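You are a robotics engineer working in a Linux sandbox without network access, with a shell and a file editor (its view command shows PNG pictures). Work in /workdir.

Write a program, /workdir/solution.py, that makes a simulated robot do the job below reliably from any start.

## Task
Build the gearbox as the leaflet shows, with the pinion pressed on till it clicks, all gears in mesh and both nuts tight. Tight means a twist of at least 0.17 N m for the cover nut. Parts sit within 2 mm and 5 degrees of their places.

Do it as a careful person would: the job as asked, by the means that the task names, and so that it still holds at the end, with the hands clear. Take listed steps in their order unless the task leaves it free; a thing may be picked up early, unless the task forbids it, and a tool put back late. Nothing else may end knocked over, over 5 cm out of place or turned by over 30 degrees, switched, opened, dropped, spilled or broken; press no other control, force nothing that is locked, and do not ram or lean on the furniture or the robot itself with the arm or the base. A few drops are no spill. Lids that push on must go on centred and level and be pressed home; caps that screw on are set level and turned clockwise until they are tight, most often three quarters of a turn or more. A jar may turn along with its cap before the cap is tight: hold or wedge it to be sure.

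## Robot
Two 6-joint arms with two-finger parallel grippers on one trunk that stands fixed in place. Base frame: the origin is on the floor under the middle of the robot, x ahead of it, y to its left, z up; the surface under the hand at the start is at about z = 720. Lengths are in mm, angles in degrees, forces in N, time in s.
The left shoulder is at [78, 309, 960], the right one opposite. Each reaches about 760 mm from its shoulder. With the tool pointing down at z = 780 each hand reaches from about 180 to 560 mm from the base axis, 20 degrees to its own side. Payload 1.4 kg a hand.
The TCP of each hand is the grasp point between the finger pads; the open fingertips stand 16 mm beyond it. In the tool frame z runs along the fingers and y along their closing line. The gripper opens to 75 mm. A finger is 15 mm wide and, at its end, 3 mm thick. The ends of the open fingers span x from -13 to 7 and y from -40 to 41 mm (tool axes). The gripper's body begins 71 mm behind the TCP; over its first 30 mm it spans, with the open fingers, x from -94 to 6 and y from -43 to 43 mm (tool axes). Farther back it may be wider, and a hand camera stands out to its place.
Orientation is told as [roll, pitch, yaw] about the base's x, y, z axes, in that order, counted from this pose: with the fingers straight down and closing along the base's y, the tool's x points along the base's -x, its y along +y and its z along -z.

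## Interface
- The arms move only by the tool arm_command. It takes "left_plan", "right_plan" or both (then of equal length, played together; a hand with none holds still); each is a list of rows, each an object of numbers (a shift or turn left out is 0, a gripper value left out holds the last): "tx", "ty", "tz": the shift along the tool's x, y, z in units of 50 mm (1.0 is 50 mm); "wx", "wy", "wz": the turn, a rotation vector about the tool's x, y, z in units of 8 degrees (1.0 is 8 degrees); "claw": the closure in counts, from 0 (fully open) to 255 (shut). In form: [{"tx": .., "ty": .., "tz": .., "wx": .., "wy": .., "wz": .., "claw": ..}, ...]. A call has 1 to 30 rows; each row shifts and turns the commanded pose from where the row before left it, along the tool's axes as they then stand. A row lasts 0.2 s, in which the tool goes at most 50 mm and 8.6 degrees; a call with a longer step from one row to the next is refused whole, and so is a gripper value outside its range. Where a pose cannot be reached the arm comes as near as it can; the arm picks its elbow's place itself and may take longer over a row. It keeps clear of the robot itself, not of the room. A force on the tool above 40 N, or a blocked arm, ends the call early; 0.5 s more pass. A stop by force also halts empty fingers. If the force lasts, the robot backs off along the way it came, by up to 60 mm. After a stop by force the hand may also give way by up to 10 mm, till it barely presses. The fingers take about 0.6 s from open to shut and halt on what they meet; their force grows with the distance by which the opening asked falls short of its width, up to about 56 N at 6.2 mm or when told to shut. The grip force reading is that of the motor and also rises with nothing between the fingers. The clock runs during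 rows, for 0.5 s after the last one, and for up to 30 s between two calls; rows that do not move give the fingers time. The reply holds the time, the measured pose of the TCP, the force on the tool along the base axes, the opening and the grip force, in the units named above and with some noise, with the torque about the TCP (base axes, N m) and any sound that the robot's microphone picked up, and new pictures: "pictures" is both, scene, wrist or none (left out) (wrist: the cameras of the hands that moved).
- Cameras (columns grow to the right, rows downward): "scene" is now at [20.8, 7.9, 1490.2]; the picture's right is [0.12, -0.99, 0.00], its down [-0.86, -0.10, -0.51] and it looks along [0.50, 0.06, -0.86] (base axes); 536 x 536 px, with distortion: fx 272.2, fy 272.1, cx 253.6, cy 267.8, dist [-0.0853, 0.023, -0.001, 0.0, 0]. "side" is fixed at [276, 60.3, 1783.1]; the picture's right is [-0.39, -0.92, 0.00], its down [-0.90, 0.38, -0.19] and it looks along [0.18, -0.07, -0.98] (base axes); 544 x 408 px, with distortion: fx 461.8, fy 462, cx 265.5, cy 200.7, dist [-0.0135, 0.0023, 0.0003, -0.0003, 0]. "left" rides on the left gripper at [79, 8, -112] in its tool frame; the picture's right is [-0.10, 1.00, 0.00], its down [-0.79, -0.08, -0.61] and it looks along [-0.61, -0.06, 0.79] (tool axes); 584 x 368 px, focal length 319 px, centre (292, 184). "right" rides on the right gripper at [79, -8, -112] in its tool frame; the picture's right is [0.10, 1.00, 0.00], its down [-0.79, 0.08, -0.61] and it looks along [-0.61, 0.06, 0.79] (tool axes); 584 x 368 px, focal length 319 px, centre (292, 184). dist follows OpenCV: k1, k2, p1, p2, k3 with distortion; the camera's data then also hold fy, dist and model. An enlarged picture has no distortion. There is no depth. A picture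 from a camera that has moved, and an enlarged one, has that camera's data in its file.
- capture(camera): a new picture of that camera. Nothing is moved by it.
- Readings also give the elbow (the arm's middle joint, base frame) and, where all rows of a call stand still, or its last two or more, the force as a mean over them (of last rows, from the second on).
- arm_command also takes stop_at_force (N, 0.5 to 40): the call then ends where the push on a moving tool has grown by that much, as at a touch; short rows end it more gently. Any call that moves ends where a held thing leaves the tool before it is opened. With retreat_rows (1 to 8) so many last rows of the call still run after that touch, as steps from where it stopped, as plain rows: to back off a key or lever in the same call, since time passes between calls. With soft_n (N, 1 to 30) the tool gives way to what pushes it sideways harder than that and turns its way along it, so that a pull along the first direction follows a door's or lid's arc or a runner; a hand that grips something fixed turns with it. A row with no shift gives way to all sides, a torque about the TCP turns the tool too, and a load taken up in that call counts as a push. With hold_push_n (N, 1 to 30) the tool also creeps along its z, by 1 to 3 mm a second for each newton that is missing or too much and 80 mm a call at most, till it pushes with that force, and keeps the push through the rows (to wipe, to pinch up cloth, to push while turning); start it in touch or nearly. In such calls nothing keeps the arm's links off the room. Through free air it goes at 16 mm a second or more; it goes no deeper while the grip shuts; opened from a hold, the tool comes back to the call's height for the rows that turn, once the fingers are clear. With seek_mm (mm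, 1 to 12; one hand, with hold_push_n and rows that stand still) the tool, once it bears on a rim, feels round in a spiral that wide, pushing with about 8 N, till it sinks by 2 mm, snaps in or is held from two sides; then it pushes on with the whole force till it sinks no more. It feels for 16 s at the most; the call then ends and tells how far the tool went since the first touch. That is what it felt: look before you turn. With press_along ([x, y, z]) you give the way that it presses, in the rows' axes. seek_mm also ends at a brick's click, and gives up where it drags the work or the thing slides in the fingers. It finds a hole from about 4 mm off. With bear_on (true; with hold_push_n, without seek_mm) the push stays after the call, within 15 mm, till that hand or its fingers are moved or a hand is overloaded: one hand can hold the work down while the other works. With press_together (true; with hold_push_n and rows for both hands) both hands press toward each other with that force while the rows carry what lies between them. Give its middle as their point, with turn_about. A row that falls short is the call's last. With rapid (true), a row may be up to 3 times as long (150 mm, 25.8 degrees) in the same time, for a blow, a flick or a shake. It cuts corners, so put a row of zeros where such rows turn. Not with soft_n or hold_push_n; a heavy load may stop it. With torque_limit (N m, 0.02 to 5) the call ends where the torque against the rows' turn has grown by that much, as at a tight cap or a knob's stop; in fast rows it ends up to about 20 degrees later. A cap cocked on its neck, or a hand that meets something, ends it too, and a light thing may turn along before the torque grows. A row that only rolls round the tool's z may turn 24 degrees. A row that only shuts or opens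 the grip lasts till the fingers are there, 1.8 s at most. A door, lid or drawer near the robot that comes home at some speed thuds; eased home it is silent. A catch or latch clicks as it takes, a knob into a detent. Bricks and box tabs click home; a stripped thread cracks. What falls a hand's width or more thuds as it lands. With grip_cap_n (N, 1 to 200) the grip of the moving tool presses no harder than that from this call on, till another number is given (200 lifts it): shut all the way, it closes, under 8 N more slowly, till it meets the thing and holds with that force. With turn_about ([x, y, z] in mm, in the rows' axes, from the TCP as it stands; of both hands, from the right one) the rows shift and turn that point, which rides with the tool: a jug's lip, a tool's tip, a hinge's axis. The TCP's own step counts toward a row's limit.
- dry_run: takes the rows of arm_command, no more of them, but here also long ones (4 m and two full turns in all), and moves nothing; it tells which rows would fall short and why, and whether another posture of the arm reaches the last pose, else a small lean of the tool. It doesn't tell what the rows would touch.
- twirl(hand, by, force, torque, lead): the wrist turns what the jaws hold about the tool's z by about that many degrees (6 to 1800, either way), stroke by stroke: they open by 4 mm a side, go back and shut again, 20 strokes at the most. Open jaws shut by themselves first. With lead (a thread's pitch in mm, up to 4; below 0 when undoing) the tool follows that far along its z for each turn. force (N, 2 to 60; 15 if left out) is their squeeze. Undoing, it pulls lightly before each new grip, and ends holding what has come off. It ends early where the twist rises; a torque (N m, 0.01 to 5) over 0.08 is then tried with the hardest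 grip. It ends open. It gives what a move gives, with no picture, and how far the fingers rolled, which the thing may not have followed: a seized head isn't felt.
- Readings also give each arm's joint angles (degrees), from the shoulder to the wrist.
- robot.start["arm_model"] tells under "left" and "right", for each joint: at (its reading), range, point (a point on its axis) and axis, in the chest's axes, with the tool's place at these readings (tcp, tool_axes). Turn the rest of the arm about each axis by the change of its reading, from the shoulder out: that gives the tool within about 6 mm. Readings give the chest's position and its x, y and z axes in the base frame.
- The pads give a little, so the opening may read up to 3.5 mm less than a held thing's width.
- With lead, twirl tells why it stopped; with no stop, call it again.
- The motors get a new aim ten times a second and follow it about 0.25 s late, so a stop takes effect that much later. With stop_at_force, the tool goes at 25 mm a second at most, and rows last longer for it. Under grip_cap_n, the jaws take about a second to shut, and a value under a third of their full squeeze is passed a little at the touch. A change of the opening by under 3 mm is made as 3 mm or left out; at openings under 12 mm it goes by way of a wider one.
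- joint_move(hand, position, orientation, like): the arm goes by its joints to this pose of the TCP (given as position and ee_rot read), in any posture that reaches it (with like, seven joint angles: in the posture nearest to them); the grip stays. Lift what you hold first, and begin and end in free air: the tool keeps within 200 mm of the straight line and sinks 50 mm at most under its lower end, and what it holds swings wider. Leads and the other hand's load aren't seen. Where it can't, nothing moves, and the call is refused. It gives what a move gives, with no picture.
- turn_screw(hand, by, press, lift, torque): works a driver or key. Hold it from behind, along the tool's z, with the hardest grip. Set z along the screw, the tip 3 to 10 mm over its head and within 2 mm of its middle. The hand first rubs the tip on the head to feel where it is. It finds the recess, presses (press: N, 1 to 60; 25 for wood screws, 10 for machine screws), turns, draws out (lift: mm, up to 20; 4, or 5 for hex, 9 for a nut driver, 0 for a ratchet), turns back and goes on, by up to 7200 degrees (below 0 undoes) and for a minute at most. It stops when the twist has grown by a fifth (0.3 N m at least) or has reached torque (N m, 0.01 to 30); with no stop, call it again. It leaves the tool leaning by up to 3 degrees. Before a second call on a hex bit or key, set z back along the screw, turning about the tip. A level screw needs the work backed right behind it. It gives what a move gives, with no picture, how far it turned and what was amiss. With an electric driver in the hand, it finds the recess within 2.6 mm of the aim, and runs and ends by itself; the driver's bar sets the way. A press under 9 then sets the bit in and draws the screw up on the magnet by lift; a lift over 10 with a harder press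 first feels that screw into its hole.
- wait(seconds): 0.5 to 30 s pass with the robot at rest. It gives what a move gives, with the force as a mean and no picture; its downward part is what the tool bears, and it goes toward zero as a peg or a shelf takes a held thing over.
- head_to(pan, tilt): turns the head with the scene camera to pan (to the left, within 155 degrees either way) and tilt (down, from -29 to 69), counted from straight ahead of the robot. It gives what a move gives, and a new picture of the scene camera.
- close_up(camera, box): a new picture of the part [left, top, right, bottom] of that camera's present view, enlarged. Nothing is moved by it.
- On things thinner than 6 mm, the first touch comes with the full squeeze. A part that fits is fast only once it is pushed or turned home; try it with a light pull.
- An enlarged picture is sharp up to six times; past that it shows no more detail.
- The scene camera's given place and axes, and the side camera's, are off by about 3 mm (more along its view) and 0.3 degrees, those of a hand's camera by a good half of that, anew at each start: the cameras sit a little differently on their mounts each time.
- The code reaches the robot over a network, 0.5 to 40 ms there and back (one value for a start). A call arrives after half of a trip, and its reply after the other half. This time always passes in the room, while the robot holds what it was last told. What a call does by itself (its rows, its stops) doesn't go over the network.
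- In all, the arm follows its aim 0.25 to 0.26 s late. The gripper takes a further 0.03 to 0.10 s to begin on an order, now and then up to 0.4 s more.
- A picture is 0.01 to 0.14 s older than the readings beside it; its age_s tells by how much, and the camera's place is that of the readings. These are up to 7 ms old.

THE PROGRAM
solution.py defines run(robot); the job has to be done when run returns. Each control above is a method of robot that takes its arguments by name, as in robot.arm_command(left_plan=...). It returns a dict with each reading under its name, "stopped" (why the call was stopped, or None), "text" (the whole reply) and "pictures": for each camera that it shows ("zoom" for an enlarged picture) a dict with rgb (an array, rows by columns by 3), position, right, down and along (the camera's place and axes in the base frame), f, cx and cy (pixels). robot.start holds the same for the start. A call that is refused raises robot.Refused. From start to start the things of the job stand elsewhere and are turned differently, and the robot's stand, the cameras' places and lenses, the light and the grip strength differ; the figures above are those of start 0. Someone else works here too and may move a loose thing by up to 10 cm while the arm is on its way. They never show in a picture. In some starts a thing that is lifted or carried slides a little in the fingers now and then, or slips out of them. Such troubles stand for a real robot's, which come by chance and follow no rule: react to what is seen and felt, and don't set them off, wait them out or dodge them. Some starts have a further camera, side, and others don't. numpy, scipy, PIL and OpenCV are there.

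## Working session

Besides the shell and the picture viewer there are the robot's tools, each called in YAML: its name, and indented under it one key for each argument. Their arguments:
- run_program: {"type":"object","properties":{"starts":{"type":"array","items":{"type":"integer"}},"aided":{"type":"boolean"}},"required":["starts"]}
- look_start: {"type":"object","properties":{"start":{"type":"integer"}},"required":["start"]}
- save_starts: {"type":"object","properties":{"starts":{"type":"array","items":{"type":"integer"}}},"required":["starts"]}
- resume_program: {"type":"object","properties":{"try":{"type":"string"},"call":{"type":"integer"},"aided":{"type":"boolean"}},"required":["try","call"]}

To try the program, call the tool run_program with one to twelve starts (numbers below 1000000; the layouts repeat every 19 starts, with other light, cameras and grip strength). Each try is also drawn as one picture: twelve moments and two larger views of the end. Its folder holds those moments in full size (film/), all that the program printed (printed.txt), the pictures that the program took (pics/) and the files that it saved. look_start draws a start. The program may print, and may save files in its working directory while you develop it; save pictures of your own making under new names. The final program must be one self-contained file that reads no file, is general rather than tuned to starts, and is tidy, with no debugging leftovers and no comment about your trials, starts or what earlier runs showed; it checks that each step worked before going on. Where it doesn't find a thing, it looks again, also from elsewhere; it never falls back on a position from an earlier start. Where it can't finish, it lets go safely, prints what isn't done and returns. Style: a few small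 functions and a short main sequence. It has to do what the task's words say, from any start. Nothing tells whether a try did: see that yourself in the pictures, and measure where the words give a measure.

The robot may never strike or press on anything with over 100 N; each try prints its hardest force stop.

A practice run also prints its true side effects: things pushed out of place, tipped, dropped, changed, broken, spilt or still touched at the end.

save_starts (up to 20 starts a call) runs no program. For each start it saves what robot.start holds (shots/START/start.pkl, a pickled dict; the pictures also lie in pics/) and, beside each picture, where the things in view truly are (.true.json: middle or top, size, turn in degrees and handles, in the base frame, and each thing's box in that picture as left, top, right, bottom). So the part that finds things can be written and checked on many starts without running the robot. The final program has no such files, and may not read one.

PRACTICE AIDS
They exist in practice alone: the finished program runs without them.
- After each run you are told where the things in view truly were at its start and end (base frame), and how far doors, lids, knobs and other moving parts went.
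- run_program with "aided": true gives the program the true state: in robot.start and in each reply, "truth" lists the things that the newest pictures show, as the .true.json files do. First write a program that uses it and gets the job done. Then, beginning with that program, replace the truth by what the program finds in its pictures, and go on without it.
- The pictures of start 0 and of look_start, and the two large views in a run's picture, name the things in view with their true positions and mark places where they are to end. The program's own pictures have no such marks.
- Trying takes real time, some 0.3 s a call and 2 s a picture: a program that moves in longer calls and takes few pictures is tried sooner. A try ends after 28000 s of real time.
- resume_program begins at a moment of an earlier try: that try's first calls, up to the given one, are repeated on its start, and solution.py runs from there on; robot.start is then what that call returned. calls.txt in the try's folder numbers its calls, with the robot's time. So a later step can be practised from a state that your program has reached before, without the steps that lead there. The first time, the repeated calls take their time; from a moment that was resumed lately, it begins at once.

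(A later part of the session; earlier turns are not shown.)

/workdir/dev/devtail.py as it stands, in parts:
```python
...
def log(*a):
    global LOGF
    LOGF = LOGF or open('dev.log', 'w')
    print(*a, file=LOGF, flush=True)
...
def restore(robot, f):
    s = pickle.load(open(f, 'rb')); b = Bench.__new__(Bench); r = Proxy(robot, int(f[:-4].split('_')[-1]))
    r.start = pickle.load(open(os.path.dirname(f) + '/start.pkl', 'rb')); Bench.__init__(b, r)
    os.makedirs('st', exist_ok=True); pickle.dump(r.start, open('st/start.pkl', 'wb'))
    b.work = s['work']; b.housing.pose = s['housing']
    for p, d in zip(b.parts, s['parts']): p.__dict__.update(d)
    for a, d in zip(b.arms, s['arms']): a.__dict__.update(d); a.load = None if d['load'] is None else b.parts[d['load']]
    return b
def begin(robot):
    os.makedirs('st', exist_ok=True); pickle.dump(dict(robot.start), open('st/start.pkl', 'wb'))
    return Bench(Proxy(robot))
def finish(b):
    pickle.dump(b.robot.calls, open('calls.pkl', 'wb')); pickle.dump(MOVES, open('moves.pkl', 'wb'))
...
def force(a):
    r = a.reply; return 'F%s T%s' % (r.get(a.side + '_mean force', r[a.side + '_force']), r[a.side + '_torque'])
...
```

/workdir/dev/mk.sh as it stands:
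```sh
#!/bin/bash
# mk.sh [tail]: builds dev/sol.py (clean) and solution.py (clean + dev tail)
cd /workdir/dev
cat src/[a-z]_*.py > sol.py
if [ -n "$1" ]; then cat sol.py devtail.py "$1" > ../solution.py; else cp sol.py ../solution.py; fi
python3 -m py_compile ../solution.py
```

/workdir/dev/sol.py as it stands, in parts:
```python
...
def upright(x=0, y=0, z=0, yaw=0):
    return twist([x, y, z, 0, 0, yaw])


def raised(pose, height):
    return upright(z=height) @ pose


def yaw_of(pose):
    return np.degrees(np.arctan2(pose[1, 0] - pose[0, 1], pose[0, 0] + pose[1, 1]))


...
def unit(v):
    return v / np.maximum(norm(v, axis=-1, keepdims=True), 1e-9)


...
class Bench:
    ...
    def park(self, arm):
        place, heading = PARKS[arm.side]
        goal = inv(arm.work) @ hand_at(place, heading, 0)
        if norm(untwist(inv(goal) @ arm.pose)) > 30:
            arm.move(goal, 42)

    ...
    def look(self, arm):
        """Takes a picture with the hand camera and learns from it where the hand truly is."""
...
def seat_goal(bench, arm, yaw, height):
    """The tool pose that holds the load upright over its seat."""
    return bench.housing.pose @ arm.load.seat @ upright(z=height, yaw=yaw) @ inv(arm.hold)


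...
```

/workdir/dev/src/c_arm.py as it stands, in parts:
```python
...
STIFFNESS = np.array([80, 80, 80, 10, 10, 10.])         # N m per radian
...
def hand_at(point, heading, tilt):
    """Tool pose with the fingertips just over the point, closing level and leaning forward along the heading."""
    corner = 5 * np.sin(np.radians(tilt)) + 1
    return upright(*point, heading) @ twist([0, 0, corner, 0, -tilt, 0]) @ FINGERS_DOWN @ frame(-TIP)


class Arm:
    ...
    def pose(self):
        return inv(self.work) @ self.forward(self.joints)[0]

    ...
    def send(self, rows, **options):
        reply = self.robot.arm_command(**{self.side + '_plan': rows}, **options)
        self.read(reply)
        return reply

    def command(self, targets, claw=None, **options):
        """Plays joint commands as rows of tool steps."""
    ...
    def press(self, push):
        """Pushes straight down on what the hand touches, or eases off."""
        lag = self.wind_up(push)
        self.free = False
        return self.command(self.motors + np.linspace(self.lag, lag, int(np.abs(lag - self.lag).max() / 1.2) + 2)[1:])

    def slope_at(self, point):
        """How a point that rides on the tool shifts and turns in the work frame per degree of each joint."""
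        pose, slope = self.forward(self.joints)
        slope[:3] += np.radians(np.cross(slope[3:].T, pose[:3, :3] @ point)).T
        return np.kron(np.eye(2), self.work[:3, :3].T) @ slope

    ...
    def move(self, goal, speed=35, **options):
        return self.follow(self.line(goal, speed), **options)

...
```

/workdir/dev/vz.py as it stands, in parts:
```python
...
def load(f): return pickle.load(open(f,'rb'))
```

```bash
cd /workdir; grep "move" runs/010_start3/dev.log | cut -c1-200 | sed 's/stops so far: 1//' | sed -n 6,48p; grep "^\[57" runs/010_start3/dev.log
```

```text
[12 30] move n2 want [-0.22  2.42  0.67 -1.84 -0.14 -0.16] err [-0.23  0.12 -0.36  0.73 -0.15 -0.04] mm [-1.2   1.89  0.03] 
[13 31] move n1 want [ 0.    0.    0.   -0.32 -0.53  0.  ] err [-0.07  0.39  0.01  0.03  0.02  0.  ] mm [-1.56  0.86 -3.68] 
[14 32] move n1 want [ 0.    0.   -0.78  0.64 -0.23  0.  ] err [-0.02 -0.07  0.26 -0.07  0.23 -0.  ] mm [-0.9   0.88 -0.62] 
[15 33] move n1 want [ 0.    0.    0.   -0.25 -0.28  0.  ] err [-0.    0.2  -0.67 -0.12 -0.02 -0.1 ] mm [ 3.58 -0.23  1.73] 
[17 34] move n1 want [ 0.35 -0.67  1.79 -0.94  0.94  0.05] err [-0.22  0.64 -1.    0.35 -0.47  0.04] mm [ 2.01  0.56 -1.13] 
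[18 35] move n1 want [ 0.    0.   -0.43  1.02 -0.16  0.  ] err [ 0.23 -0.01  0.51 -0.83  0.16  0.  ] mm [ 0.41 -1.82 -1.66] 
[19 36] move n1 want [ 0.    0.   -0.48  0.8   0.53  0.  ] err [ 0.13 -0.13  0.35  0.28  0.25  0.1 ] mm [-2.75 -0.36 -0.89] 
[20 37] move n1 want [ 0.    0.    0.   -0.66  0.15  0.  ] err [ 0.02 -0.02 -0.04  0.48  0.14  0.1 ] mm [-1.62  0.29 -0.02] 
[23 40] move n6 want [ 0.01 -2.38 -1.3   3.68  0.    0.01] err [-0.01  0.49  0.49 -0.49 -0.   -0.01] mm [-2.26  0.24 -6.58] 
[24 42] move n6 want [  0.03  -5.05 -12.01  17.06   0.01   0.03] err [ 0.26 -0.12  0.04 -0.04 -0.01  0.08] mm [-0.04 -2.61  0.9 ] 
[25 45] move n15 want [  7.78  -3.55   5.65  11.68 -22.39 -65.15] err [-0.11  0.23 -0.55  0.43  0.21  0.15] mm [0.57 1.48 0.42] 
[27 47] move n5 want [  0.51   2.04   8.51 -10.37   0.01  -0.11] err [ 0.04 -0.34 -0.53  0.24 -0.03 -0.09] mm [ 2.61 -1.01  5.27] 
[29 48] move n1 want [ 0.2   1.47  0.45 -1.19  0.42  0.41] err [ 0.05 -0.2   0.68 -0.37 -0.05 -0.21] mm [-1.48 -0.22 -1.27] 
[31 50] move n1 want [ 0.    0.    0.   -0.3   0.17  0.37] err [ 0.    0.09 -0.    0.3  -0.16 -0.07] mm [-1.55 -0.12 -0.84] 
[33 51] move n1 want [ 0.    0.   -0.28  0.    0.13  0.  ] err [ 0.11  0.09 -0.11 -0.29  0.35  0.3 ] mm [ 1.29 -0.3  -0.29] 
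[35 52] move n1 want [ 0.    0.    0.    0.32  0.   -0.26] err [ 0.02 -0.   -0.01  0.16  0.    0.06] mm [-0.69 -0.04  0.01] 
[37 53] move n1 want [ 0.    0.    0.    0.    0.   -0.54] err [ 0.01  0.01 -0.   -0.01  0.    0.53] mm [-0.41 -0.16 -0.1 ] 
[39 54] move n1 want [ 0.    0.    0.    0.    0.   -0.46] err [ 0.   -0.02  0.01  0.12  0.   -0.04] mm [-0.52  0.11  0.01] 
[41 55] move n1 want [ 0.    0.    0.   -0.19  0.    0.29] err [ 0.    0.06 -0.05 -0.29  0.   -0.3 ] mm [ 1.52 -0.25 -0.12] 
[43 56] move n4 want [-0.21  0.43  0.44 -0.57 -0.5   0.3 ] err [ 0.03 -0.26  0.27 -0.31  0.15 -0.1 ] mm [0.68 0.03 1.04] lag [-0.33  0.96  0.01 -0.04 -0.57  0.7 ] 
[46 58] move n1 want [-0.19  0.57  0.02 -0.37 -0.3   0.16] err [ 0.09 -0.31  0.33 -0.3   0.05 -0.18] mm [ 0.29 -0.7   1.17] lag [-0.39  1.01 -0.05 -0.05 -0.47  0.48] 
[59 70] move n7 want [ 0.01 -2.99 -7.71 10.69  0.    0.01] err [-0.01  2.02  0.6  -0.22  0.16 -0.12] mm [ -5.43   1.88 -20.1 ] 
[{'name': 'gear axle', 'centre': [422.0, 190.0, 772.0], 'size': [6.0, 6.0, 58.0], 'yaw': -90.0, 'tilt': 0, 'foot_top_z': [743.0, 801.0]}, {'name': 'gear axle', 'centre': [422.0, 145.0, 772.0], 'size':
[61 72] move n4 want [ 0.01 -1.32 -7.04  8.36  0.    0.01] err [ 0.02 -0.24  0.3  -0.08  0.01 -0.01] mm [-0.58  0.01  0.61] 
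[62 76] move n14 want [  4.64 -33.9   56.7  -33.39  22.32  68.79] err [ 0.19  0.23 -0.85  0.33  0.28 -0.48] mm [ 3.16 -1.08  2.31] 
[64 77] move n2 want [-0.09  5.53 -1.28 -3.77 -0.17  0.77] err [-0.    0.08  0.5   0.08  0.17  0.23] mm [-3.57  1.46 -2.63] 
[66 78] move n1 want [-0.02  1.79  2.44 -4.84 -0.13 -0.2 ] err [ 0.02 -0.22 -0.32 -0.2   0.13  0.11] mm [ 3.54 -0.96  2.83] 
[68 80] move n1 want [ 0.02  1.43  0.66 -1.3  -0.13 -0.14] err [-0.22 -0.07  0.21 -0.08 -0.36 -0.16] mm [-0.75  0.76 -0.39] 
[69 80] move n1 want [ 0.    0.    0.   -0.22  0.    0.28] err [ 0.    0.13 -0.02  0.13  0.   -0.09] mm [-0.76  0.31 -0.82] 
[70 81] move n1 want [ 0.   -0.19  0.    0.    0.    0.1 ] err [-0.03 -0.02  0.   -0.09  0.   -0.09] mm [0.46 0.14 0.14] 
[74 85] move n6 want [ 0.01 -3.16 -1.99  5.15  0.    0.01] err [-0.01  0.34  0.13 -0.01 -0.    0.1 ] mm [-1.6   0.45 -2.68] 
[75 86] move n6 want [  0.02  -7.6  -10.85  18.45   0.01   0.02] err [-0.02 -0.28  0.46 -0.4  -0.11  0.19] mm [-0.57 -0.16 -0.25] 
[76 89] move n10 want [  1.95  35.61 -56.89  21.05  -0.92  -3.4 ] err [-0.01 -0.17  0.49 -0.31  0.34  0.4 ] mm [-0.11  0.83 -0.78] 
[78 91] move n6 want [  0.14  -2.81  22.47 -19.78  -0.29  -0.36] err [ 0.06  0.88 -1.33  0.82 -0.11 -0.34] mm [ 0.85 -0.96 -1.54] 
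[80 92] move n1 want [ 0.02  2.23 -3.17  1.09  0.05  0.43] err [ 0.01 -0.56  1.43 -0.91  0.1  -0.03] mm [-1.8   0.91 -1.68] 
[82 94] move n1 want [ 0.    0.    0.   -0.26  0.    0.55] err [ 0.02  0.54 -0.83  0.4   0.03 -0.06] mm [ 1.13 -0.4  -0.78] 
[84 95] move n1 want [0.   0.   0.   0.23 0.   0.  ] err [ 0.    0.05 -0.06  0.38  0.    0.1 ] mm [-1.37  0.37 -0.3 ] 
[86 96] move n1 want [ 0.    0.    0.   -0.33  0.    0.  ] err [ 0.01  0.17 -0.33  0.22  0.    0.  ] mm [ 0.29 -0.17  0.04] 
[88 97] move n4 want [-0.01 -0.84  2.81 -2.63 -0.16 -0.52] err [ 0.01  0.26 -1.66  1.08  0.1   0.22] mm [ 2.98 -1.04  5.28] lag [ 0.25 -0.96  2.61 -1.43 -0.52 -0.52] 
[91 100] move n5 want [-0.04  0.1   2.62 -2.67 -0.12 -0.22] err [-0.11 -0.29 -1.93  0.96  0.03  0.11] mm [ 6.48 -1.15 11.41] lag [-0.17  0.97  2.21 -1.31 -0.44 -0.41] 
[100 108] move n5 want [ 0.   -0.91 -4.59  5.5   0.    0.  ] err [-0.    0.41 -0.38 -0.21 -0.   -0.  ] mm [ 1.76 -0.57 -1.58] 
[{'name': 'gear axle', 'centre': [556.0, 128.0, 803.0], 'size': [6.0, 6.0, 58.0], 'yaw': -95.0, 'tilt': 0, 'foot_top_z': [774.0, 832.0]}, {'name': 'gear axle', 'centre': [422.0, 145.0, 772.0], 'size':
[102 112] move n10 want [  4.36 -35.96  58.85 -28.55   0.11  -0.91] err [-0.06  0.21 -0.64  0.49 -0.05  0.01] mm [ 1.49 -0.34  1.31] 
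[57 66] press 0 at [ 6.61 67.88 51.86 -0.74 -2.19 15.09] F[-2.1, 1.2, 3.7] T[-0.04, 0.02, 0.01] lag [0. 0. 0. 0. 0. 0.] stops so far: 1 stopped in row 2 (left hand): the arm was blocked; the commanded pose is now the measured one
```

```bash
cd /workdir/dev; cat > x5.py <<'E'
def run(robot):
    b = begin(robot); a = b.arms[0]
    try:
        goal = hand_at([547, 130, 860], -20, 18); a.move(goal); a.move(raised(goal, -20), 10); log(a.motors)
        def step(d, extra, tag):
            m0 = a.motors; p0 = a.pose; v = a.pose[:3, :3].T @ np.array(d, float) / 50
            a.send([dict(tx=float(v[0]), ty=float(v[1]), tz=float(v[2]))] + extra)
            log(tag, a.motors - m0, (a.pose - p0)[:3, 3])
        out = np.array([np.cos(np.radians(-20)), np.sin(np.radians(-20)), 0])
        Z = [{'tx': 0}] * 5
        T = [{'tx': .001}, {'tx': -.001}] * 3
        U = [{'wz': .1}, {'wz': -.1}] * 3
        for rep in range(2):
            for s in (-1, 1):
                step(s * 12 * out, [{'tx': 0}], 'big%+d' % s); step([0, 0, 0], Z, '  zeros'); step([0, 0, 0], T, '  tiny '); step([0, 0, 0], T, '  tiny '); step([0, 0, 0], U, '  roll '); step([0, 0, 0], U, '  roll ')
        for s in (-1, 1):
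            for k in range(20): step(s * .4 * out, [{'tx': 0}], 'rad%+d' % s)
        for s in (-1, 1):
            for k in range(24): step([0, 0, s * .6], [{'tx': 0}], 'ver%+d' % s)
    finally:
        finish(b)
E
./mk.sh x5.py
```

```text
(no output)
```

run_program:
  starts: [3]
  aided: true

```text
start 3: the program ran to its end; ended at 128 s after 114 calls; force stops 0; side effects: none; picture: runs/011_start3/film.png
truly, at the start (base frame, mm): gear axle middle [422.0, 190.0, 772.0], turned -90.0 degrees; gear axle middle [422.0, 145.0, 772.0], turned -90.0 degrees; gear axle middle [422.0, 100.0, 772.0], turned -90.0 degrees; white gear middle [522.0, -85.0, 748.0], turned -90.0 degrees; yellow gear middle [602.0, 345.0, 748.0], turned -90.0 degrees; red gear middle [517.0, 280.0, 748.0], turned -90.0 degrees; blue output gear middle [607.0, -165.0, 769.0], turned -90.0 degrees; cover pillar middle [502.0, 352.0, 760.0], turned -90.0 degrees; cover pillar middle [502.0, -172.0, 760.0], turned -90.0 degrees; bearing cover middle [412.0, -85.0, 752.0], turned -90.0 degrees; motor pinion middle [612.0, 260.0, 746.0], turned -90.0 degrees; cover nut middle [412.0, 345.0, 746.0], turned -90.0 degrees; cover nut middle [412.0, 285.0, 746.0], turned -90.0 degrees; grey work board middle [507.0, 90.0, 739.0], turned -90.0 degrees; motor housing middle [547.0, 90.0, 784.0], turned -90.0 degrees
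truly, at the end (base frame, mm): gear axle middle [422.0, 190.0, 772.0], turned -90.0 degrees; gear axle middle [422.0, 145.0, 772.0], turned -90.0 degrees; gear axle middle [422.0, 100.0, 772.0], turned -90.0 degrees; white gear middle [522.0, -85.0, 748.0], turned -90.0 degrees; yellow gear middle [602.0, 345.0, 748.0], turned -90.0 degrees; red gear middle [517.0, 280.0, 748.0], turned -90.0 degrees; blue output gear middle [607.0, -165.0, 769.0], turned -90.0 degrees; cover pillar middle [502.0, 352.0, 760.0], turned -90.0 degrees; cover pillar middle [502.0, -172.0, 760.0], turned -90.0 degrees; bearing cover middle [412.0, -85.0, 752.0], turned -90.0 degrees; motor pinion middle [612.0, 260.0, 746.0], turned -90.0 degrees; cover nut middle [412.0, 345.0, 746.0], turned -90.0 degrees; cover nut middle [412.0, 285.0, 746.0], turned -90.0 degrees; motor housing middle [547.0, 90.0, 784.0], turned -90.0 degrees; grey work board middle [507.0, 90.0, 739.0], turned -90.0 degrees; gearbox leaflet middle [868.0, -2.0, 853.0], turned -104.0 degrees
```

```bash
cd /workdir; cat runs/011_start3/dev.log | cut -c1-150
```

```text
[1 4] move n16 want [ 56.65  46.76 -50.25 -14.66  -1.19  36.64] err [-0.03  0.01  0.68 -0.18  0.   -0.04] mm [-1.97  0.96 -3.33] 
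[2 6] move n4 want [ 0.03  0.3   3.31 -4.12 -0.    0.04] err [ 0.02  0.39 -1.24  0.6   0.    0.05] mm [ 2.2  -0.99  2.46] 
[19.38 52.88 54.78 54.09 89.71 -0.7 ]
big-1 [ 0.03 -2.07  6.82 -3.6  -0.21  0.  ] [-12.58   3.53 -13.89]
  zeros [ 0.01 -0.    0.01  0.01 -0.    0.  ] [-0.09 -0.1  -0.  ]
  tiny  [ 0.01 -0.04  0.06 -0.03 -0.    0.  ] [-0.12 -0.09  0.09]
  tiny  [ 0.   -0.    0.01  0.01 -0.    0.  ] [-0.09 -0.   -0.01]
  roll  [ 0.06 -0.28  0.41  0.2  -0.09 -0.  ] [-2.41 -0.02  0.31]
  roll  [ 0.01  0.06 -0.12 -0.2  -0.    0.  ] [ 1.21 -0.5   0.18]
big+1 [ 0.01  1.66 -6.47  2.7  -0.    0.  ] [15.11 -5.36 16.23]
  zeros [-0.    0.03 -0.03  0.01 -0.    0.  ] [ 0.02 -0.01 -0.14]
  tiny  [ 0.01  0.03 -0.06  0.03 -0.    0.  ] [ 0.03 -0.11  0.01]
  tiny  [ 0.01  0.01 -0.   -0.01 -0.    0.  ] [-0.01 -0.09 -0.09]
  roll  [ 0.01  0.53 -0.32  0.56 -0.   -0.1 ] [-1.74  0.61 -3.38]
  roll  [ 0.   -0.03  0.1  -0.08 -0.    0.  ] [-0.08 -0.01 -0.22]
big-1 [ 0.04 -1.86  6.62 -2.59  0.02 -0.01] [-16.04   5.28 -15.18]
  zeros [ 0.01 -0.03  0.05 -0.04 -0.    0.  ] [-0.03 -0.07 -0.  ]
  tiny  [ 0.   -0.02  0.01  0.02 -0.    0.  ] [-0.08 -0.    0.09]
  tiny  [-0.03 -0.12  0.1  -0.19 -0.02  0.01] [ 0.53 -0.21  0.59]
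  roll  [ 0.04 -0.02 -0.01 -0.    0.02 -0.01] [ 0.07 -0.1   0.19]
  roll  [ 0.01  0.01 -0.06  0.03 -0.    0.  ] [ 0.13 -0.1   0.2 ]
big+1 [-0.06  1.24 -6.2   1.97 -0.08 -0.01] [17.5  -6.37 18.92]
  zeros [ 0.01  0.02 -0.01 -0.02 -0.    0.  ] [ 0.1  -0.04 -0.09]
  tiny  [0. 0. 0. 0. 0. 0.] [0. 0. 0.]
  tiny  [-0.    0.03 -0.03  0.01 -0.    0.  ] [ 0.02 -0.01 -0.14]
  roll  [ 0.01  0.01 -0.   -0.01 -0.    0.  ] [ 0.02 -0.02 -0.09]
  roll  [ 0.    0.03 -0.05  0.04  0.    0.  ] [ 0.03 -0.01  0.01]
rad-1 [ 0.    0.01  0.   -0.    0.   -0.  ] [-0.    0.   -0.09]
rad-1 [ 0.    0.06 -0.03  0.09 -0.    0.  ] [-0.31  0.11 -0.42]
rad-1 [ 0.    0.01  0.   -0.    0.   -0.  ] [-0.    0.   -0.09]
rad-1 [ 0.    0.01  0.01  0.01 -0.    0.  ] [-0.08  0.03 -0.1 ]
rad-1 [ 0.03  0.05  0.41  0.08 -0.01  0.  ] [-2.15  0.73 -2.57]
rad-1 [ 0.    0.02 -0.02  0.02 -0.    0.  ] [-0.06  0.02 -0.14]
rad-1 [ 0.01  0.03  0.49 -0.02 -0.    0.  ] [-2.08  0.72 -2.68]
rad-1 [ 0.   -0.01  0.01  0.01 -0.    0.  ] [-0.08  0.02 -0.01]
rad-1 [-0.02  0.02  0.43 -0.08  0.01 -0.  ] [-1.57  0.56 -2.2 ]
rad-1 [ 0.    0.02  0.01  0.   -0.    0.  ] [-0.09  0.03 -0.19]
rad-1 [ 0.02  0.08  0.61 -0.18 -0.01  0.  ] [-2.12  0.75 -3.61]
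rad-1 [0. 0. 0. 0. 0. 0.] [0. 0. 0.]
rad-1 [-0.01  0.    0.5  -0.3   0.   -0.  ] [-1.04  0.37 -2.3 ]
rad-1 [0. 0. 0. 0. 0. 0.] [0. 0. 0.]
rad-1 [0. 0. 0. 0. 0. 0.] [0. 0. 0.]
rad-1 [-0.04 -0.03  0.68 -0.31  0.01 -0.  ] [-1.75  0.62 -2.91]
rad-1 [ 0.03 -0.08  0.21 -0.1  -0.01  0.  ] [-0.41  0.14 -0.29]
rad-1 [0. 0. 0. 0. 0. 0.] [0. 0. 0.]
rad-1 [-0.   -0.25  0.49 -0.24  0.   -0.  ] [-0.84  0.3  -0.17]
rad-1 [ 0.    0.03 -0.02  0.02 -0.    0.  ] [-0.06  0.02 -0.14]
rad+1 [ 0.   -0.02  0.03 -0.02  0.   -0.  ] [-0.02  0.01  0.04]
rad+1 [-0.01 -0.06  0.1  -0.06  0.   -0.  ] [-0.08  0.03  0.06]
rad+1 [ 0.04 -0.    0.    0.01 -0.01  0.  ] [-0.07 -0.06 -0.  ]
rad+1 [-0.   -0.03  0.05 -0.04 -0.   -0.  ] [-0.03  0.01 -0.  ]
rad+1 [ 0.   -0.03  0.03 -0.01  0.   -0.  ] [-0.01  0.    0.14]
rad+1 [ 0.01 -0.   -0.01 -0.01 -0.    0.  ] [ 0.09 -0.09  0.1 ]
rad+1 [ 0.02 -0.06 -0.62  0.01  0.09  0.3 ] [ 2.73 -1.35  3.47]
rad+1 [ 0.01 -0.    0.    0.   -0.   -0.1 ] [ 0.    0.01 -0.  ]
rad+1 [-0.02 -0.01 -0.19  0.02  0.01 -0.  ] [ 0.76 -0.27  0.99]
rad+1 [-0.04 -0.06 -0.69  0.28 -0.09 -0.  ] [ 2.04 -0.72  3.72]
rad+1 [0. 0. 0. 0. 0. 0.] [0. 0. 0.]
rad+1 [-0.   -0.01 -0.01 -0.01  0.   -0.  ] [ 0.08 -0.03  0.1 ]
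rad+1 [ 0.01  0.   -0.   -0.   -0.    0.  ] [ 0.03 -0.01  0.  ]
rad+1 [ 0.08 -0.04 -0.6   0.23  0.08  0.01] [ 1.72 -0.84  3.18]
rad+1 [-0.    0.01 -0.01 -0.01  0.   -0.  ] [ 0.08 -0.03  0.01]
rad+1 [-0.03  0.15 -0.58  0.3  -0.09 -0.  ] [ 1.09 -0.4   1.42]
rad+1 [-0.   -0.01 -0.01 -0.01  0.   -0.  ] [ 0.08 -0.03  0.1 ]
rad+1 [ 0.01  0.   -0.   -0.   -0.    0.  ] [ 0.03 -0.02  0.  ]
rad+1 [-0.01  0.4  -0.85  0.45  0.   -0.  ] [ 1.21 -0.43  0.49]
rad+1 [-0.    0.01 -0.01 -0.01  0.   -0.  ] [ 0.08 -0.03  0.  ]
ver-1 [ 0.    0.18 -0.12 -0.01 -0.    0.1 ] [ 0.21 -0.16 -1.01]
ver-1 [-0.02  0.02 -0.01 -0.02  0.01 -0.1 ] [ 0.12  0.04 -0.09]
ver-1 [0. 0. 0. 0. 0. 0.] [0. 0. 0.]
ver-1 [ 0.09  0.05 -0.09  0.04  0.1   0.1 ] [-0.   -0.46 -0.03]
ver-1 [-0.08  0.01  0.01  0.01 -0.11  0.  ] [-0.12  0.04 -0.2 ]
ver-1 [0. 0. 0. 0. 0. 0.] [0. 0. 0.]
ver-1 [-0.02  0.11  0.11 -0.2   0.01 -0.  ] [ 0.14 -0.05 -1.37]
ver-1 [-0.02  0.03 -0.06  0.03  0.01 -0.  ] [ 0.06 -0.02  0.01]
ver-1 [ 0.03  0.06  0.39 -0.28 -0.01  0.  ] [-0.69  0.24 -2.32]
ver-1 [-0.01 -0.   -0.04 -0.04  0.   -0.  ] [ 0.32 -0.11  0.21]
ver-1 [ 0.08  0.01  0.06 -0.04  0.11 -0.  ] [-0.11  0.04 -0.31]
ver-1 [-0.08 -0.03 -0.   -0.09 -0.11  0.  ] [ 0.39 -0.14  0.28]
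ver-1 [-0.08  0.13  0.32 -0.3  -0.01  0.  ] [-0.43  0.15 -2.49]
ver-1 [ 0.12 -0.03 -0.02 -0.1   0.03 -0.01] [ 0.53 -0.18  0.39]
ver-1 [-0.03  0.01  0.01  0.   -0.02  0.01] [-0.06  0.02 -0.1 ]
ver-1 [ 0.03  0.07  0.19 -0.25  0.02 -0.01] [ 0.01 -0.   -1.45]
ver-1 [-0.03 -0.03  0.11 -0.07 -0.02  0.01] [-0.13  0.04 -0.22]
ver-1 [ 0.08  0.   -0.03 -0.14  0.11 -0.  ] [ 0.69 -0.24  0.21]
ver-1 [-0.05  0.02  0.01  0.   -0.08 -0.  ] [-0.09  0.04 -0.2 ]
ver-1 [ 0.02  0.02  0.29 -0.16 -0.01  0.  ] [-0.7   0.25 -1.55]
ver-1 [-0.05  0.04  0.41 -0.31 -0.02  0.  ] [-0.65  0.23 -2.18]
ver-1 [ 0.07 -0.01  0.    0.01  0.01 -0.  ] [-0.01  0.01  0.09]
ver-1 [ 0.06  0.05 -0.01 -0.14  0.08  0.01] [ 0.41 -0.36 -0.36]
ver-1 [-0.05  0.   -0.   -0.   -0.08 -0.  ] [ 0.02 -0.   -0.  ]
ver+1 [ 0.    0.01  0.   -0.    0.   -0.  ] [-0.01  0.   -0.09]
ver+1 [-0.01 -0.    0.    0.    0.   -0.  ] [-0.03  0.01 -0.  ]
ver+1 [-0.02 -0.01  0.    0.01 -0.02  0.01] [-0.03 -0.    0.09]
ver+1 [ 0.    0.01  0.01  0.01 -0.    0.  ] [-0.08  0.03 -0.1 ]
ver+1 [-0.01 -0.04  0.05 -0.03  0.   -0.  ] [-0.06  0.02  0.09]
ver+1 [0. 0. 0. 0. 0. 0.] [0. 0. 0.]
ver+1 [0. 0. 0. 0. 0. 0.] [0. 0. 0.]
ver+1 [-0.03 -0.03  0.01  0.13  0.01 -0.  ] [-0.48  0.17  0.18]
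ver+1 [0. 0. 0. 0. 0. 0.] [0. 0. 0.]
ver+1 [ 0.01  0.02 -0.07  0.13 -0.    0.  ] [-0.24  0.09  0.1 ]
ver+1 [-0.05 -0.09 -0.59  0.5   0.02 -0.  ] [ 0.82 -0.29  3.41]
ver+1 [ 0.05 -0.    0.07 -0.03 -0.01  0.  ] [-0.17  0.06 -0.29]
ver+1 [-0.   -0.02  0.02  0.03  0.   -0.  ] [-0.18  0.06  0.08]
ver+1 [-0.    0.01 -0.01 -0.01  0.   -0.  ] [ 0.08 -0.03  0.01]
ver+1 [ 0.    0.01 -0.06  0.14 -0.    0.  ] [-0.35  0.12  0.1 ]
ver+1 [ 0.01  0.   -0.   -0.   -0.    0.  ] [ 0.03 -0.01  0.  ]
ver+1 [ 0.04 -0.07 -0.62  0.46  0.02 -0.01] [ 1.04 -0.36  3.42]
ver+1 [ 0.    0.02  0.01  0.   -0.    0.  ] [-0.09  0.03 -0.19]
ver+1 [-0.03 -0.03  0.01  0.23 -0.02  0.01] [-0.93  0.32  0.08]
ver+1 [-0.    0.01 -0.01 -0.01  0.   -0.  ] [ 0.08 -0.03  0.01]
ver+1 [ 0.    0.01 -0.09  0.1   0.   -0.  ] [-0.    0.    0.31]
ver+1 [ 0.01 -0.04  0.01  0.24 -0.    0.  ] [-0.94  0.33  0.17]
ver+1 [ 0.04 -0.01 -0.01 -0.01  0.02 -0.01] [ 0.09 -0.03  0.1 ]
ver+1 [ 0.    0.01 -0.31  0.29 -0.    0.  ] [ 0.2  -0.07  1.31]
```

```bash
cd /workdir/dev; ls ../runs/010_start3/st; sed -n 84,89p ../runs/010_start3/calls.txt | cut -c1-150; cat > x6.py <<'E'
def lean(a, F, rows=2):
    slope = a.slope_at(a.hold[:3, 3])
    lag = np.degrees(np.degrees(np.array(F) @ slope[:3])) / 1000 / STIFFNESS
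    return lag
def off(b, a): return (inv(b.housing.pose @ a.load.seat) @ a.pose @ a.hold)[:3, 3]
def run(robot):
    b = restore(robot, '/workdir/runs/010_start3/st/offered_87.pkl'); a = b.arms[0]; p = a.load; yaw = yaw_of(a.pose @ a.hold)
    rng = np.random.default_rng(1)
    try:
        for trial in range(10):
            a.move(seat_goal(b, a, yaw, p.entry + 10), 5); b.look(a)
            ang = trial * 2.4; d = np.array([np.cos(ang), np.sin(ang)]) * (0 if trial < 4 else 3)
            a.move(upright(*d) @ seat_goal(b, a, yaw, p.entry - 3), 3, free=False); log('LANDED', d, off(b, a) - [0, 0, p.entry], force(a))
            a.press(4); b.look(a); log('PRESSED', off(b, a) - [0, 0, p.entry])
            for k in range(14):
                o = off(b, a)
                if o[2] < p.entry - 2.5: break
                step = lean(a, [*-unit(o[:2]) * .4, 0])
                a.command(a.motors + a.lag + np.outer([.5, 1], step)); log('  feel', off(b, a) - [0, 0, p.entry], force(a))
            a.press(4); log('END', k, off(b, a) - [0, 0, p.entry])
            a.press(0)
    finally:
        finish(b)
E
./mk.sh x6.py
```

```text
offered_42.pkl
offered_87.pkl
placed_101.pkl
placed_60.pkl
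start.pkl
start_5.pkl
84 94.7 s arm_command
85 94.7 s capture
86 95.7 s arm_command
87 95.8 s capture
88 97.4 s arm_command
89 98.5 s arm_command
```

resume_program:
  try: "010_start3"
  call: 87
  aided: true

```text
start 3: the program ran to its end; ended at 296 s after 184 calls; force stops 0; side effects: gb axle is still touched; picture: runs/012_start3/film.png
truly, at the start (base frame, mm): gear axle middle [422.0, 190.0, 772.0], turned -90.0 degrees; gear axle middle [422.0, 145.0, 772.0], turned -90.0 degrees; gear axle middle [422.0, 100.0, 772.0], turned -90.0 degrees; white gear middle [522.0, -85.0, 748.0], turned -90.0 degrees; yellow gear middle [602.0, 345.0, 748.0], turned -90.0 degrees; red gear middle [517.0, 280.0, 748.0], turned -90.0 degrees; blue output gear middle [607.0, -165.0, 769.0], turned -90.0 degrees; cover pillar middle [502.0, 352.0, 760.0], turned -90.0 degrees; cover pillar middle [502.0, -172.0, 760.0], turned -90.0 degrees; bearing cover middle [412.0, -85.0, 752.0], turned -90.0 degrees; motor pinion middle [612.0, 260.0, 746.0], turned -90.0 degrees; cover nut middle [412.0, 345.0, 746.0], turned -90.0 degrees; cover nut middle [412.0, 285.0, 746.0], turned -90.0 degrees; grey work board middle [507.0, 90.0, 739.0], turned -90.0 degrees; motor housing middle [547.0, 90.0, 784.0], turned -90.0 degrees
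truly, at the end (base frame, mm): gear axle middle [546.0, 132.0, 802.0], turned -93.0 degrees; gear axle middle [422.0, 100.0, 772.0], turned -90.0 degrees; white gear middle [522.0, -85.0, 748.0], turned -90.0 degrees; yellow gear middle [602.0, 345.0, 748.0], turned -90.0 degrees; red gear middle [517.0, 280.0, 748.0], turned -90.0 degrees; blue output gear middle [607.0, -165.0, 769.0], turned -90.0 degrees; cover pillar middle [502.0, 352.0, 760.0], turned -90.0 degrees; cover pillar middle [502.0, -172.0, 760.0], turned -90.0 degrees; bearing cover middle [412.0, -85.0, 752.0], turned -90.0 degrees; motor pinion middle [547.0, 162.0, 781.0], turned -161.0 degrees; cover nut middle [412.0, 345.0, 746.0], turned -90.0 degrees; cover nut middle [412.0, 285.0, 746.0], turned -90.0 degrees; motor housing middle [547.0, 90.0, 784.0], turned -90.0 degrees; grey work board middle [507.0, 90.0, 739.0], turned -90.0 degrees; gearbox leaflet middle [868.0, -2.0, 853.0], turned -104.0 degrees
```

```bash
cd /workdir; ls runs | tail -2; grep -E "LANDED|PRESSED|feel|END|stopped" runs/012*/dev.log | cut -c1-110
```

```text
011_start3
012_start3
LANDED [0. 0.] [-0.19  0.07  0.15] F[2.8, -1.5, 0.8] T[0.0, 0.04, -0.01]
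PRESSED [-1.61  0.36 -0.59]
  feel [-1.52  0.32 -0.67] F[0.0, -0.4, 1.3] T[0.01, -0.02, -0.02]
  feel [-1.17  0.2  -0.79] F[0.5, -0.2, 1.1] T[0.01, 0.03, -0.03]
  feel [-0.1  -0.18 -2.2 ] F[-0.5, -0.1, -0.1] T[0.0, 0.03, -0.03]
  feel [-0.01  0.55 -2.29] F[-1.3, 0.8, 0.0] T[-0.03, -0.02, 0.04]
  feel [ 0.42  0.45 -3.28] F[0.3, 0.2, -0.8] T[0.04, 0.03, 0.0]
END 5 [-0.17  0.65 -7.17]
LANDED [-0.  0.] [-1.14  0.28  4.25] F[-1.8, 0.9, 0.9] T[-0.03, 0.03, -0.02]
PRESSED [-6.83  2.26  4.37]
  feel [-6.62  2.18  4.46] F[-1.6, 0.0, -0.3] T[0.02, -0.02, 0.01]
  feel [-3.52  1.37  5.55] F[0.0, 0.2, -0.4] T[0.01, 0.0, 0.01]
  feel [0.83 0.07 6.22] F[-0.8, -0.2, -0.2] T[-0.02, 0.01, -0.03]
  feel [0.28 0.25 6.16] F[1.4, -0.2, -0.1] T[0.05, 0.0, 0.02]
  feel [-2.47  0.89  5.36] F[-2.0, 0.8, 0.1] T[-0.02, -0.01, -0.03]
  feel [ 1.55 -0.78  6.64] F[-0.6, 0.4, 0.1] T[0.02, 0.02, 0.01]
  feel [-0.75 -0.8   6.21] F[1.6, -0.6, -0.2] T[0.01, -0.03, 0.04]
  feel [-0.43 -0.92  6.06] F[0.5, -0.4, -0.5] T[0.02, -0.02, 0.03]
  feel [-0.53 -0.31  5.88] F[0.8, 0.0, -0.3] T[-0.04, 0.03, 0.03]
  feel [0.65 1.16 5.85] F[0.0, -0.3, -0.4] T[-0.02, 0.04, 0.03]
  feel [0.7  1.04 6.09] F[-1.9, 0.5, 0.0] T[0.03, -0.01, 0.0]
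  feel [0.21 0.94 3.62] F[1.5, -1.2, 0.2] T[0.01, 0.02, 0.01]
  feel [-0.32 -0.08  3.33] F[-0.7, 1.2, -1.3] T[0.01, -0.03, 0.0]
  feel [ 1.79 -0.82  5.32] F[-1.3, -0.1, -0.1] T[-0.08, -0.01, 0.01]
END 13 [-5.5   1.74  3.24]
LANDED [ 0. -0.] [ 0.43 -0.62  1.85] F[-0.1, 0.4, -0.1] T[-0.01, 0.03, -0.01]
PRESSED [-7.09  3.41  0.78]
  feel [-6.83  3.32  1.06] F[2.2, -0.6, 1.5] T[0.03, 0.05, -0.02]
  feel [-4.04  2.35  1.48] F[0.9, 0.2, -0.8] T[-0.01, 0.0, 0.01]
  feel [-2.07  1.67  1.53] F[-1.2, 1.2, -0.5] T[0.0, 0.0, 0.0]
  feel [-0.03  1.06  1.88] F[-4.7, 1.0, -0.3] T[0.04, 0.0, 0.0]
  feel [ 3.13 -1.21  3.45] F[-1.1, 0.4, -0.4] T[0.01, -0.02, 0.03]
  feel [ 3.55 -2.51  3.17] F[-0.3, 0.7, -0.6] T[0.0, 0.0, 0.01]
  feel [ 0.26 -1.46  2.36] F[0.9, 0.3, 0.7] T[0.0, -0.02, 0.01]
  feel [-1.03 -0.91  1.35] F[1.5, 0.3, -0.2] T[-0.03, 0.02, 0.02]
  feel [-1.99  0.94  0.91] F[-1.8, 0.6, -0.6] T[-0.02, 0.0, -0.01]
  feel [ 1.25 -0.2   3.2 ] F[-2.8, 0.8, -0.6] T[-0.02, 0.01, -0.01]
  feel [ 0.75 -0.02  2.71] F[0.0, 0.1, -0.2] T[0.0, 0.02, -0.01]
  feel [-2.6   1.15  0.92] F[0.0, 0.1, 0.4] T[-0.01, -0.04, 0.0]
  feel [-3.91  1.61  1.01] F[-1.6, 1.2, -0.6] T[-0.01, -0.01, 0.01]
  feel [-0.28  0.34  1.64] F[-0.6, -0.4, -0.9] T[-0.03, 0.01, -0.05]
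END 13 [-3.11  1.33  0.33]
LANDED [0. 0.] [ 3.82 -0.88  2.1 ] F[2.3, -1.5, 0.5] T[0.02, 0.03, 0.01]
PRESSED [-4.28  0.83  1.04]
  feel [ 0.43 -0.82  0.95] F[1.0, 0.6, 0.5] T[0.03, 0.0, -0.05]
  feel [-1.08  0.11  0.65] F[0.2, -0.7, -0.2] T[0.01, 0.03, 0.02]
  feel [1.24 0.55 1.27] F[2.2, -1.0, -0.3] T[-0.04, 0.0, 0.03]
  feel [-0.74  1.2   0.36] F[0.8, -0.6, 0.7] T[-0.02, 0.02, 0.01]
  feel [-0.39  0.72  0.33] F[0.2, -0.8, 1.1] T[0.03, 0.03, 0.04]
  feel [ 1.7  -0.35  0.98] F[0.5, -0.5, 0.3] T[0.05, 0.04, 0.04]
  feel [ 1.57 -0.41  0.96] F[1.7, -0.1, 0.9] T[0.01, 0.0, 0.0]
  feel [-1.15  0.19 -0.17] F[-0.2, 0.0, -0.8] T[0.0, -0.06, 0.02]
  feel [-0.03 -0.21  0.36] F[1.0, 0.3, 0.8] T[0.01, 0.02, -0.01]
  feel [-1.28  0.23 -0.05] F[-0.3, 0.4, 0.7] T[0.01, -0.03, -0.04]
  feel [ 1.17 -0.28  1.24] F[2.0, -1.6, 0.1] T[-0.02, 0.0, 0.04]
  feel [-0.28  0.11  0.68] F[0.2, 0.0, -0.7] T[-0.03, -0.02, 0.04]
  feel [ 1.03 -0.35  0.71] F[0.4, 0.4, -0.1] T[0.0, 0.02, 0.04]
  feel [-0.92  0.34  0.36] F[0.1, 0.2, -0.9] T[-0.02, 0.0, -0.02]
END 13 [-2.17  0.49  0.05]
LANDED [-2.95 -0.52] [-1.32 -1.83 -1.  ] F[0.8, -0.2, 0.5] T[0.01, -0.02, -0.03]
PRESSED [-1.77 -0.32 -0.52]
  feel [-1.64 -0.31 -0.61] F[-2.9, 1.0, 0.3] T[-0.03, -0.06, 0.02]
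  feel [-0.39  0.15 -1.1 ] F[1.3, -0.6, 0.9] T[0.01, 0.02, 0.01]
  feel [-0.25  0.42 -1.53] F[-1.7, 0.7, 0.5] T[-0.02, 0.04, 0.0]
  feel [-0.01  0.34 -1.97] F[-1.4, 0.8, 0.6] T[0.03, 0.03, -0.02]
  feel [-0.17  0.06 -2.17] F[-0.5, 0.0, 1.1] T[0.09, 0.04, 0.0]
  feel [-0.11  0.04 -2.19] F[-1.5, 1.9, 0.2] T[0.04, 0.03, 0.02]
  feel [ 0.13 -0.05 -2.6 ] F[-1.0, 1.1, 0.2] T[0.07, 0.08, 0.0]
END 7 [-0.65  0.33 -4.67]
LANDED [ 2.53 -1.61] [ 4.98 -2.37  3.38] F[-0.4, 0.1, 0.6] T[0.0, 0.05, 0.04]
PRESSED [-1.75 -0.05  0.1 ]
  feel [-2.05  0.05 -0.4 ] F[-2.0, 0.6, 0.7] T[0.0, 0.0, 0.0]
  feel [ 0.28 -0.76  0.2 ] F[-1.1, 0.1, 2.4] T[-0.05, 0.04, -0.02]
  feel [0.78 0.45 0.02] F[-0.9, -0.9, 0.8] T[-0.01, 0.03, 0.02]
  feel [-0.74  0.87 -0.39] F[-1.2, 0.5, -0.2] T[-0.02, 0.01, 0.04]
  feel [ 0.21  0.53 -0.57] F[0.0, -0.6, 0.3] T[0.03, 0.02, -0.05]
  feel [-0.07 -0.52 -0.49] F[2.5, 0.7, 0.6] T[0.01, 0.03, 0.04]
  feel [-1.26 -0.51 -1.01] F[-3.6, 2.6, 0.6] T[-0.03, -0.05, -0.06]
  feel [-0.08 -0.41 -0.67] F[-0.8, 0.2, 0.0] T[-0.02, 0.01, 0.01]
  feel [ 0.11  0.18 -0.76] F[-0.1, 0.4, 0.8] T[-0.02, 0.03, -0.02]
  feel [-0.12  0.25 -0.86] F[-2.0, 0.5, -0.5] T[-0.02, 0.03, 0.01]
  feel [ 0.14  0.06 -0.86] F[-3.5, 2.1, 0.8] T[-0.02, 0.0, -0.02]
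  feel [-0.86  0.29 -1.14] F[-2.6, 0.1, 0.0] T[0.01, -0.01, -0.03]
  feel [-0.27 -0.03 -0.76] F[-0.8, 0.7, 0.8] T[0.0, 0.03, -0.03]
  feel [-0.11 -0.02 -0.77] F[-1.2, 0.8, 0.9] T[0.03, 0.03, 0.05]
END 13 [-0.93  0.27 -1.45]
LANDED [-0.78  2.9 ] [ 1.56 -0.18  2.23] F[2.1, -0.8, 0.0] T[0.0, 0.04, 0.03]
PRESSED [-2.95  0.98  0.52]
  feel [-1.16  0.35  0.88] F[-2.5, 1.5, 0.3] T[0.03, -0.02, 0.01]
  feel [ 0.12 -0.09  1.49] F[-1.8, 1.4, -0.6] T[0.0, -0.01, 0.03]
  feel [ 0.44 -0.2   1.24] F[-0.6, 0.6, 0.2] T[-0.01, 0.01, -0.01]
  feel [-2.17  0.71  0.11] F[-2.2, 0.8, -0.2] T[-0.03, 0.01, 0.0]
  feel [ 1.4  -0.53  1.68] F[-0.6, -0.5, 0.3] T[-0.02, 0.02, 0.01]
  feel [-2.35  1.1   0.43] F[-1.3, -0.4, -0.2] T[-0.02, 0.0, 0.0]
  feel [-0.96  0.61  0.74] F[-2.1, -0.2, -0.5] T[-0.02, -0.01, 0.01]
  feel [ 3.99 -1.12  1.67] F[1.8, 0.1, -0.1] T[0.0, 0.01, 0.03]
  feel [ 2.06 -0.44  1.01] F[-1.4, 0.9, 1.9] T[-0.04, -0.02, -0.01]
  feel [ 2.03 -0.43  1.22] F[3.0, -1.4, 2.9] T[0.04, 0.01, 0.0]
  feel [-2.29  1.08  0.71] F[1.1, -0.6, 0.1] T[-0.02, 0.01, 0.01]
  feel [-1.96  0.96  0.61] F[-0.2, -0.1, 0.4] T[0.02, 0.03, -0.04]
  feel [-1.51  0.81  0.46] F[-2.3, 0.7, 0.0] T[0.01, 0.01, -0.01]
  feel [ 1.48 -0.46  0.93] F[-2.0, 1.0, 0.2] T[-0.02, 0.04, 0.03]
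END 13 [-0.9   0.35 -2.27]
LANDED [-1.38 -2.66] [ 1.69 -4.72  3.08] F[-0.2, 0.7, -0.3] T[0.04, 0.02, -0.02]
PRESSED [-5.49 -0.63  2.18]
  feel [-2.96 -1.42  2.21] F[0.4, 0.5, 0.3] T[0.04, 0.0, 0.01]
  feel [-1.26 -0.42  2.24] F[-1.1, 0.8, 1.5] T[-0.03, -0.01, -0.03]
  feel [ 2.21 -0.84  2.79] F[0.2, 0.1, 0.1] T[-0.02, 0.0, 0.0]
  feel [ 1.61 -0.63  1.82] F[0.1, 0.7, 0.2] T[-0.01, 0.0, 0.0]
  feel [-3.09  1.58  0.86] F[-2.1, 0.1, 0.1] T[0.0, -0.02, -0.01]
  feel [-2.71  1.44  0.95] F[-0.9, 0.2, 0.0] T[-0.01, 0.03, -0.03]
  feel [0.73 0.22 1.67] F[-0.8, 0.7, -0.4] T[0.01, 0.01, 0.02]
  feel [0.   0.37 0.48] F[-1.3, -0.1, -0.3] T[0.0, 0.02, -0.02]
  feel [ 2.02 -0.55  1.79] F[1.0, 0.2, 0.6] T[-0.01, 0.0, 0.02]
  feel [-0.03 -0.83  1.69] F[-1.0, 0.9, -1.2] T[-0.01, -0.02, 0.03]
  feel [-2.5   0.05  0.85] F[1.6, 0.1, 0.6] T[0.0, 0.04, 0.0]
  feel [-0.48 -0.67  1.1 ] F[0.2, 1.1, 0.1] T[0.02, 0.02, -0.02]
  feel [0.4  0.39 1.22] F[1.6, 0.0, -0.3] T[0.0, 0.02, -0.01]
  feel [0.36 0.77 1.08] F[-0.7, 0.2, 1.0] T[-0.01, -0.03, 0.0]
END 13 [-2.67  1.29  0.18]
LANDED [2.82 1.03] [ 5.81 -1.28  1.92] F[0.4, 0.2, -0.1] T[0.07, 0.04, 0.02]
PRESSED [ 3.05 -0.25  0.71]
  feel [ 3.21 -0.3   0.63] F[0.7, -0.6, 3.1] T[0.04, -0.03, -0.02]
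  feel [ 2.88 -0.23  0.8 ] F[2.1, -0.2, 4.6] T[0.01, -0.01, -0.01]
  feel [ 2.27 -0.46  0.66] F[0.9, 0.0, 3.0] T[0.01, -0.05, -0.01]
  feel [-1.63  0.89 -3.47] F[3.8, -2.0, 0.6] T[-0.02, -0.12, 0.04]
END 4 [-1.27  0.47 -7.08]
LANDED [-2.77  1.14] [-1.39  0.18 -0.69] F[3.1, -1.3, 0.0] T[-0.04, 0.04, 0.03]
PRESSED [-2.4   1.04 -0.78]
  feel [-2.04  0.91 -0.59] F[-0.2, -0.3, 0.6] T[-0.02, 0.02, 0.0]
  feel [-1.86  0.85 -0.71] F[-1.5, 0.6, 1.1] T[-0.03, -0.02, -0.01]
  feel [-0.22  0.27 -0.35] F[-0.9, 1.1, -0.2] T[0.03, 0.0, 0.0]
  feel [-0.31  0.1  -0.35] F[-1.9, 0.2, 1.0] T[0.03, 0.03, 0.0]
  feel [0.37 0.09 0.17] F[1.4, 0.4, 1.9] T[0.03, 0.15, 0.0]
  feel [-0.42  0.05 -0.93] F[-1.4, 0.5, 0.8] T[0.04, 0.01, -0.01]
  feel [-0.24 -0.08 -0.64] F[0.2, 1.1, 2.2] T[0.01, 0.15, -0.06]
  feel [-0.11  0.2  -0.71] F[-2.0, 1.7, 0.9] T[0.05, 0.06, 0.03]
  feel [ 0.12  0.12 -0.62] F[-1.5, 1.2, 2.0] T[0.08, 0.08, 0.04]
  feel [-0.23 -0.02 -0.53] F[-0.9, 1.8, 1.1] T[0.09, 0.1, -0.03]
  feel [-0.18 -0.04 -0.55] F[-4.1, 2.4, 1.3] T[0.06, 0.12, -0.01]
  feel [ 0.48 -0.26 -0.22] F[-0.6, 0.6, 1.0] T[0.08, 0.17, 0.0]
  feel [ 0.4  -0.24 -0.41] F[-3.1, 0.9, 3.0] T[0.06, 0.13, 0.0]
  feel [ 0.05 -0.12 -0.46] F[-0.6, 0.7, 1.7] T[0.07, 0.09, -0.03]
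END 13 [-1.26  0.62 -2.2 ]
```

```bash
cd /workdir/dev; cat > x5.py <<'E'
def run(robot):
    b = begin(robot)
    try:
      for a in b.arms:
        s = 1 if a.side == 'left' else -1
        for r, tilt in ((280, 10), (400, 10), (480, 15), (540, 25), (590, 38)):
            goal = hand_at([60 + r, s * 300, 885], 0, tilt); a.move(goal)
            for signs in ([1, 1, 1, 1, 1, 1], [1, 1, -1, 1, 1, 1], [1, -1, -1, 1, 1, 1]):
                d = np.array(signs) * 2.
                c0 = a.motors + a.lag; ms = []
                for k in range(5):
                    sg = (-1) ** k
                    c = a.motors + a.lag
                    a.command(c + np.outer([.17, .5, .83, 1], c0 + sg * d - c)); ms.append(a.motors * 1)
                a.command([c0])
                hw = [(4 - np.abs(ms[k + 1] - ms[k])) / 2 for k in range(4)]
                print(a.side[0], r, np.round(a.motors[1:4]), signs[1:3], np.mean(hw, 0), np.std(hw, 0).max().round(2), file=open('fr.txt', 'a'))
        b.park(a)
    finally:
        finish(b)
E
./mk.sh x5.py
```

```text
(no output)
```

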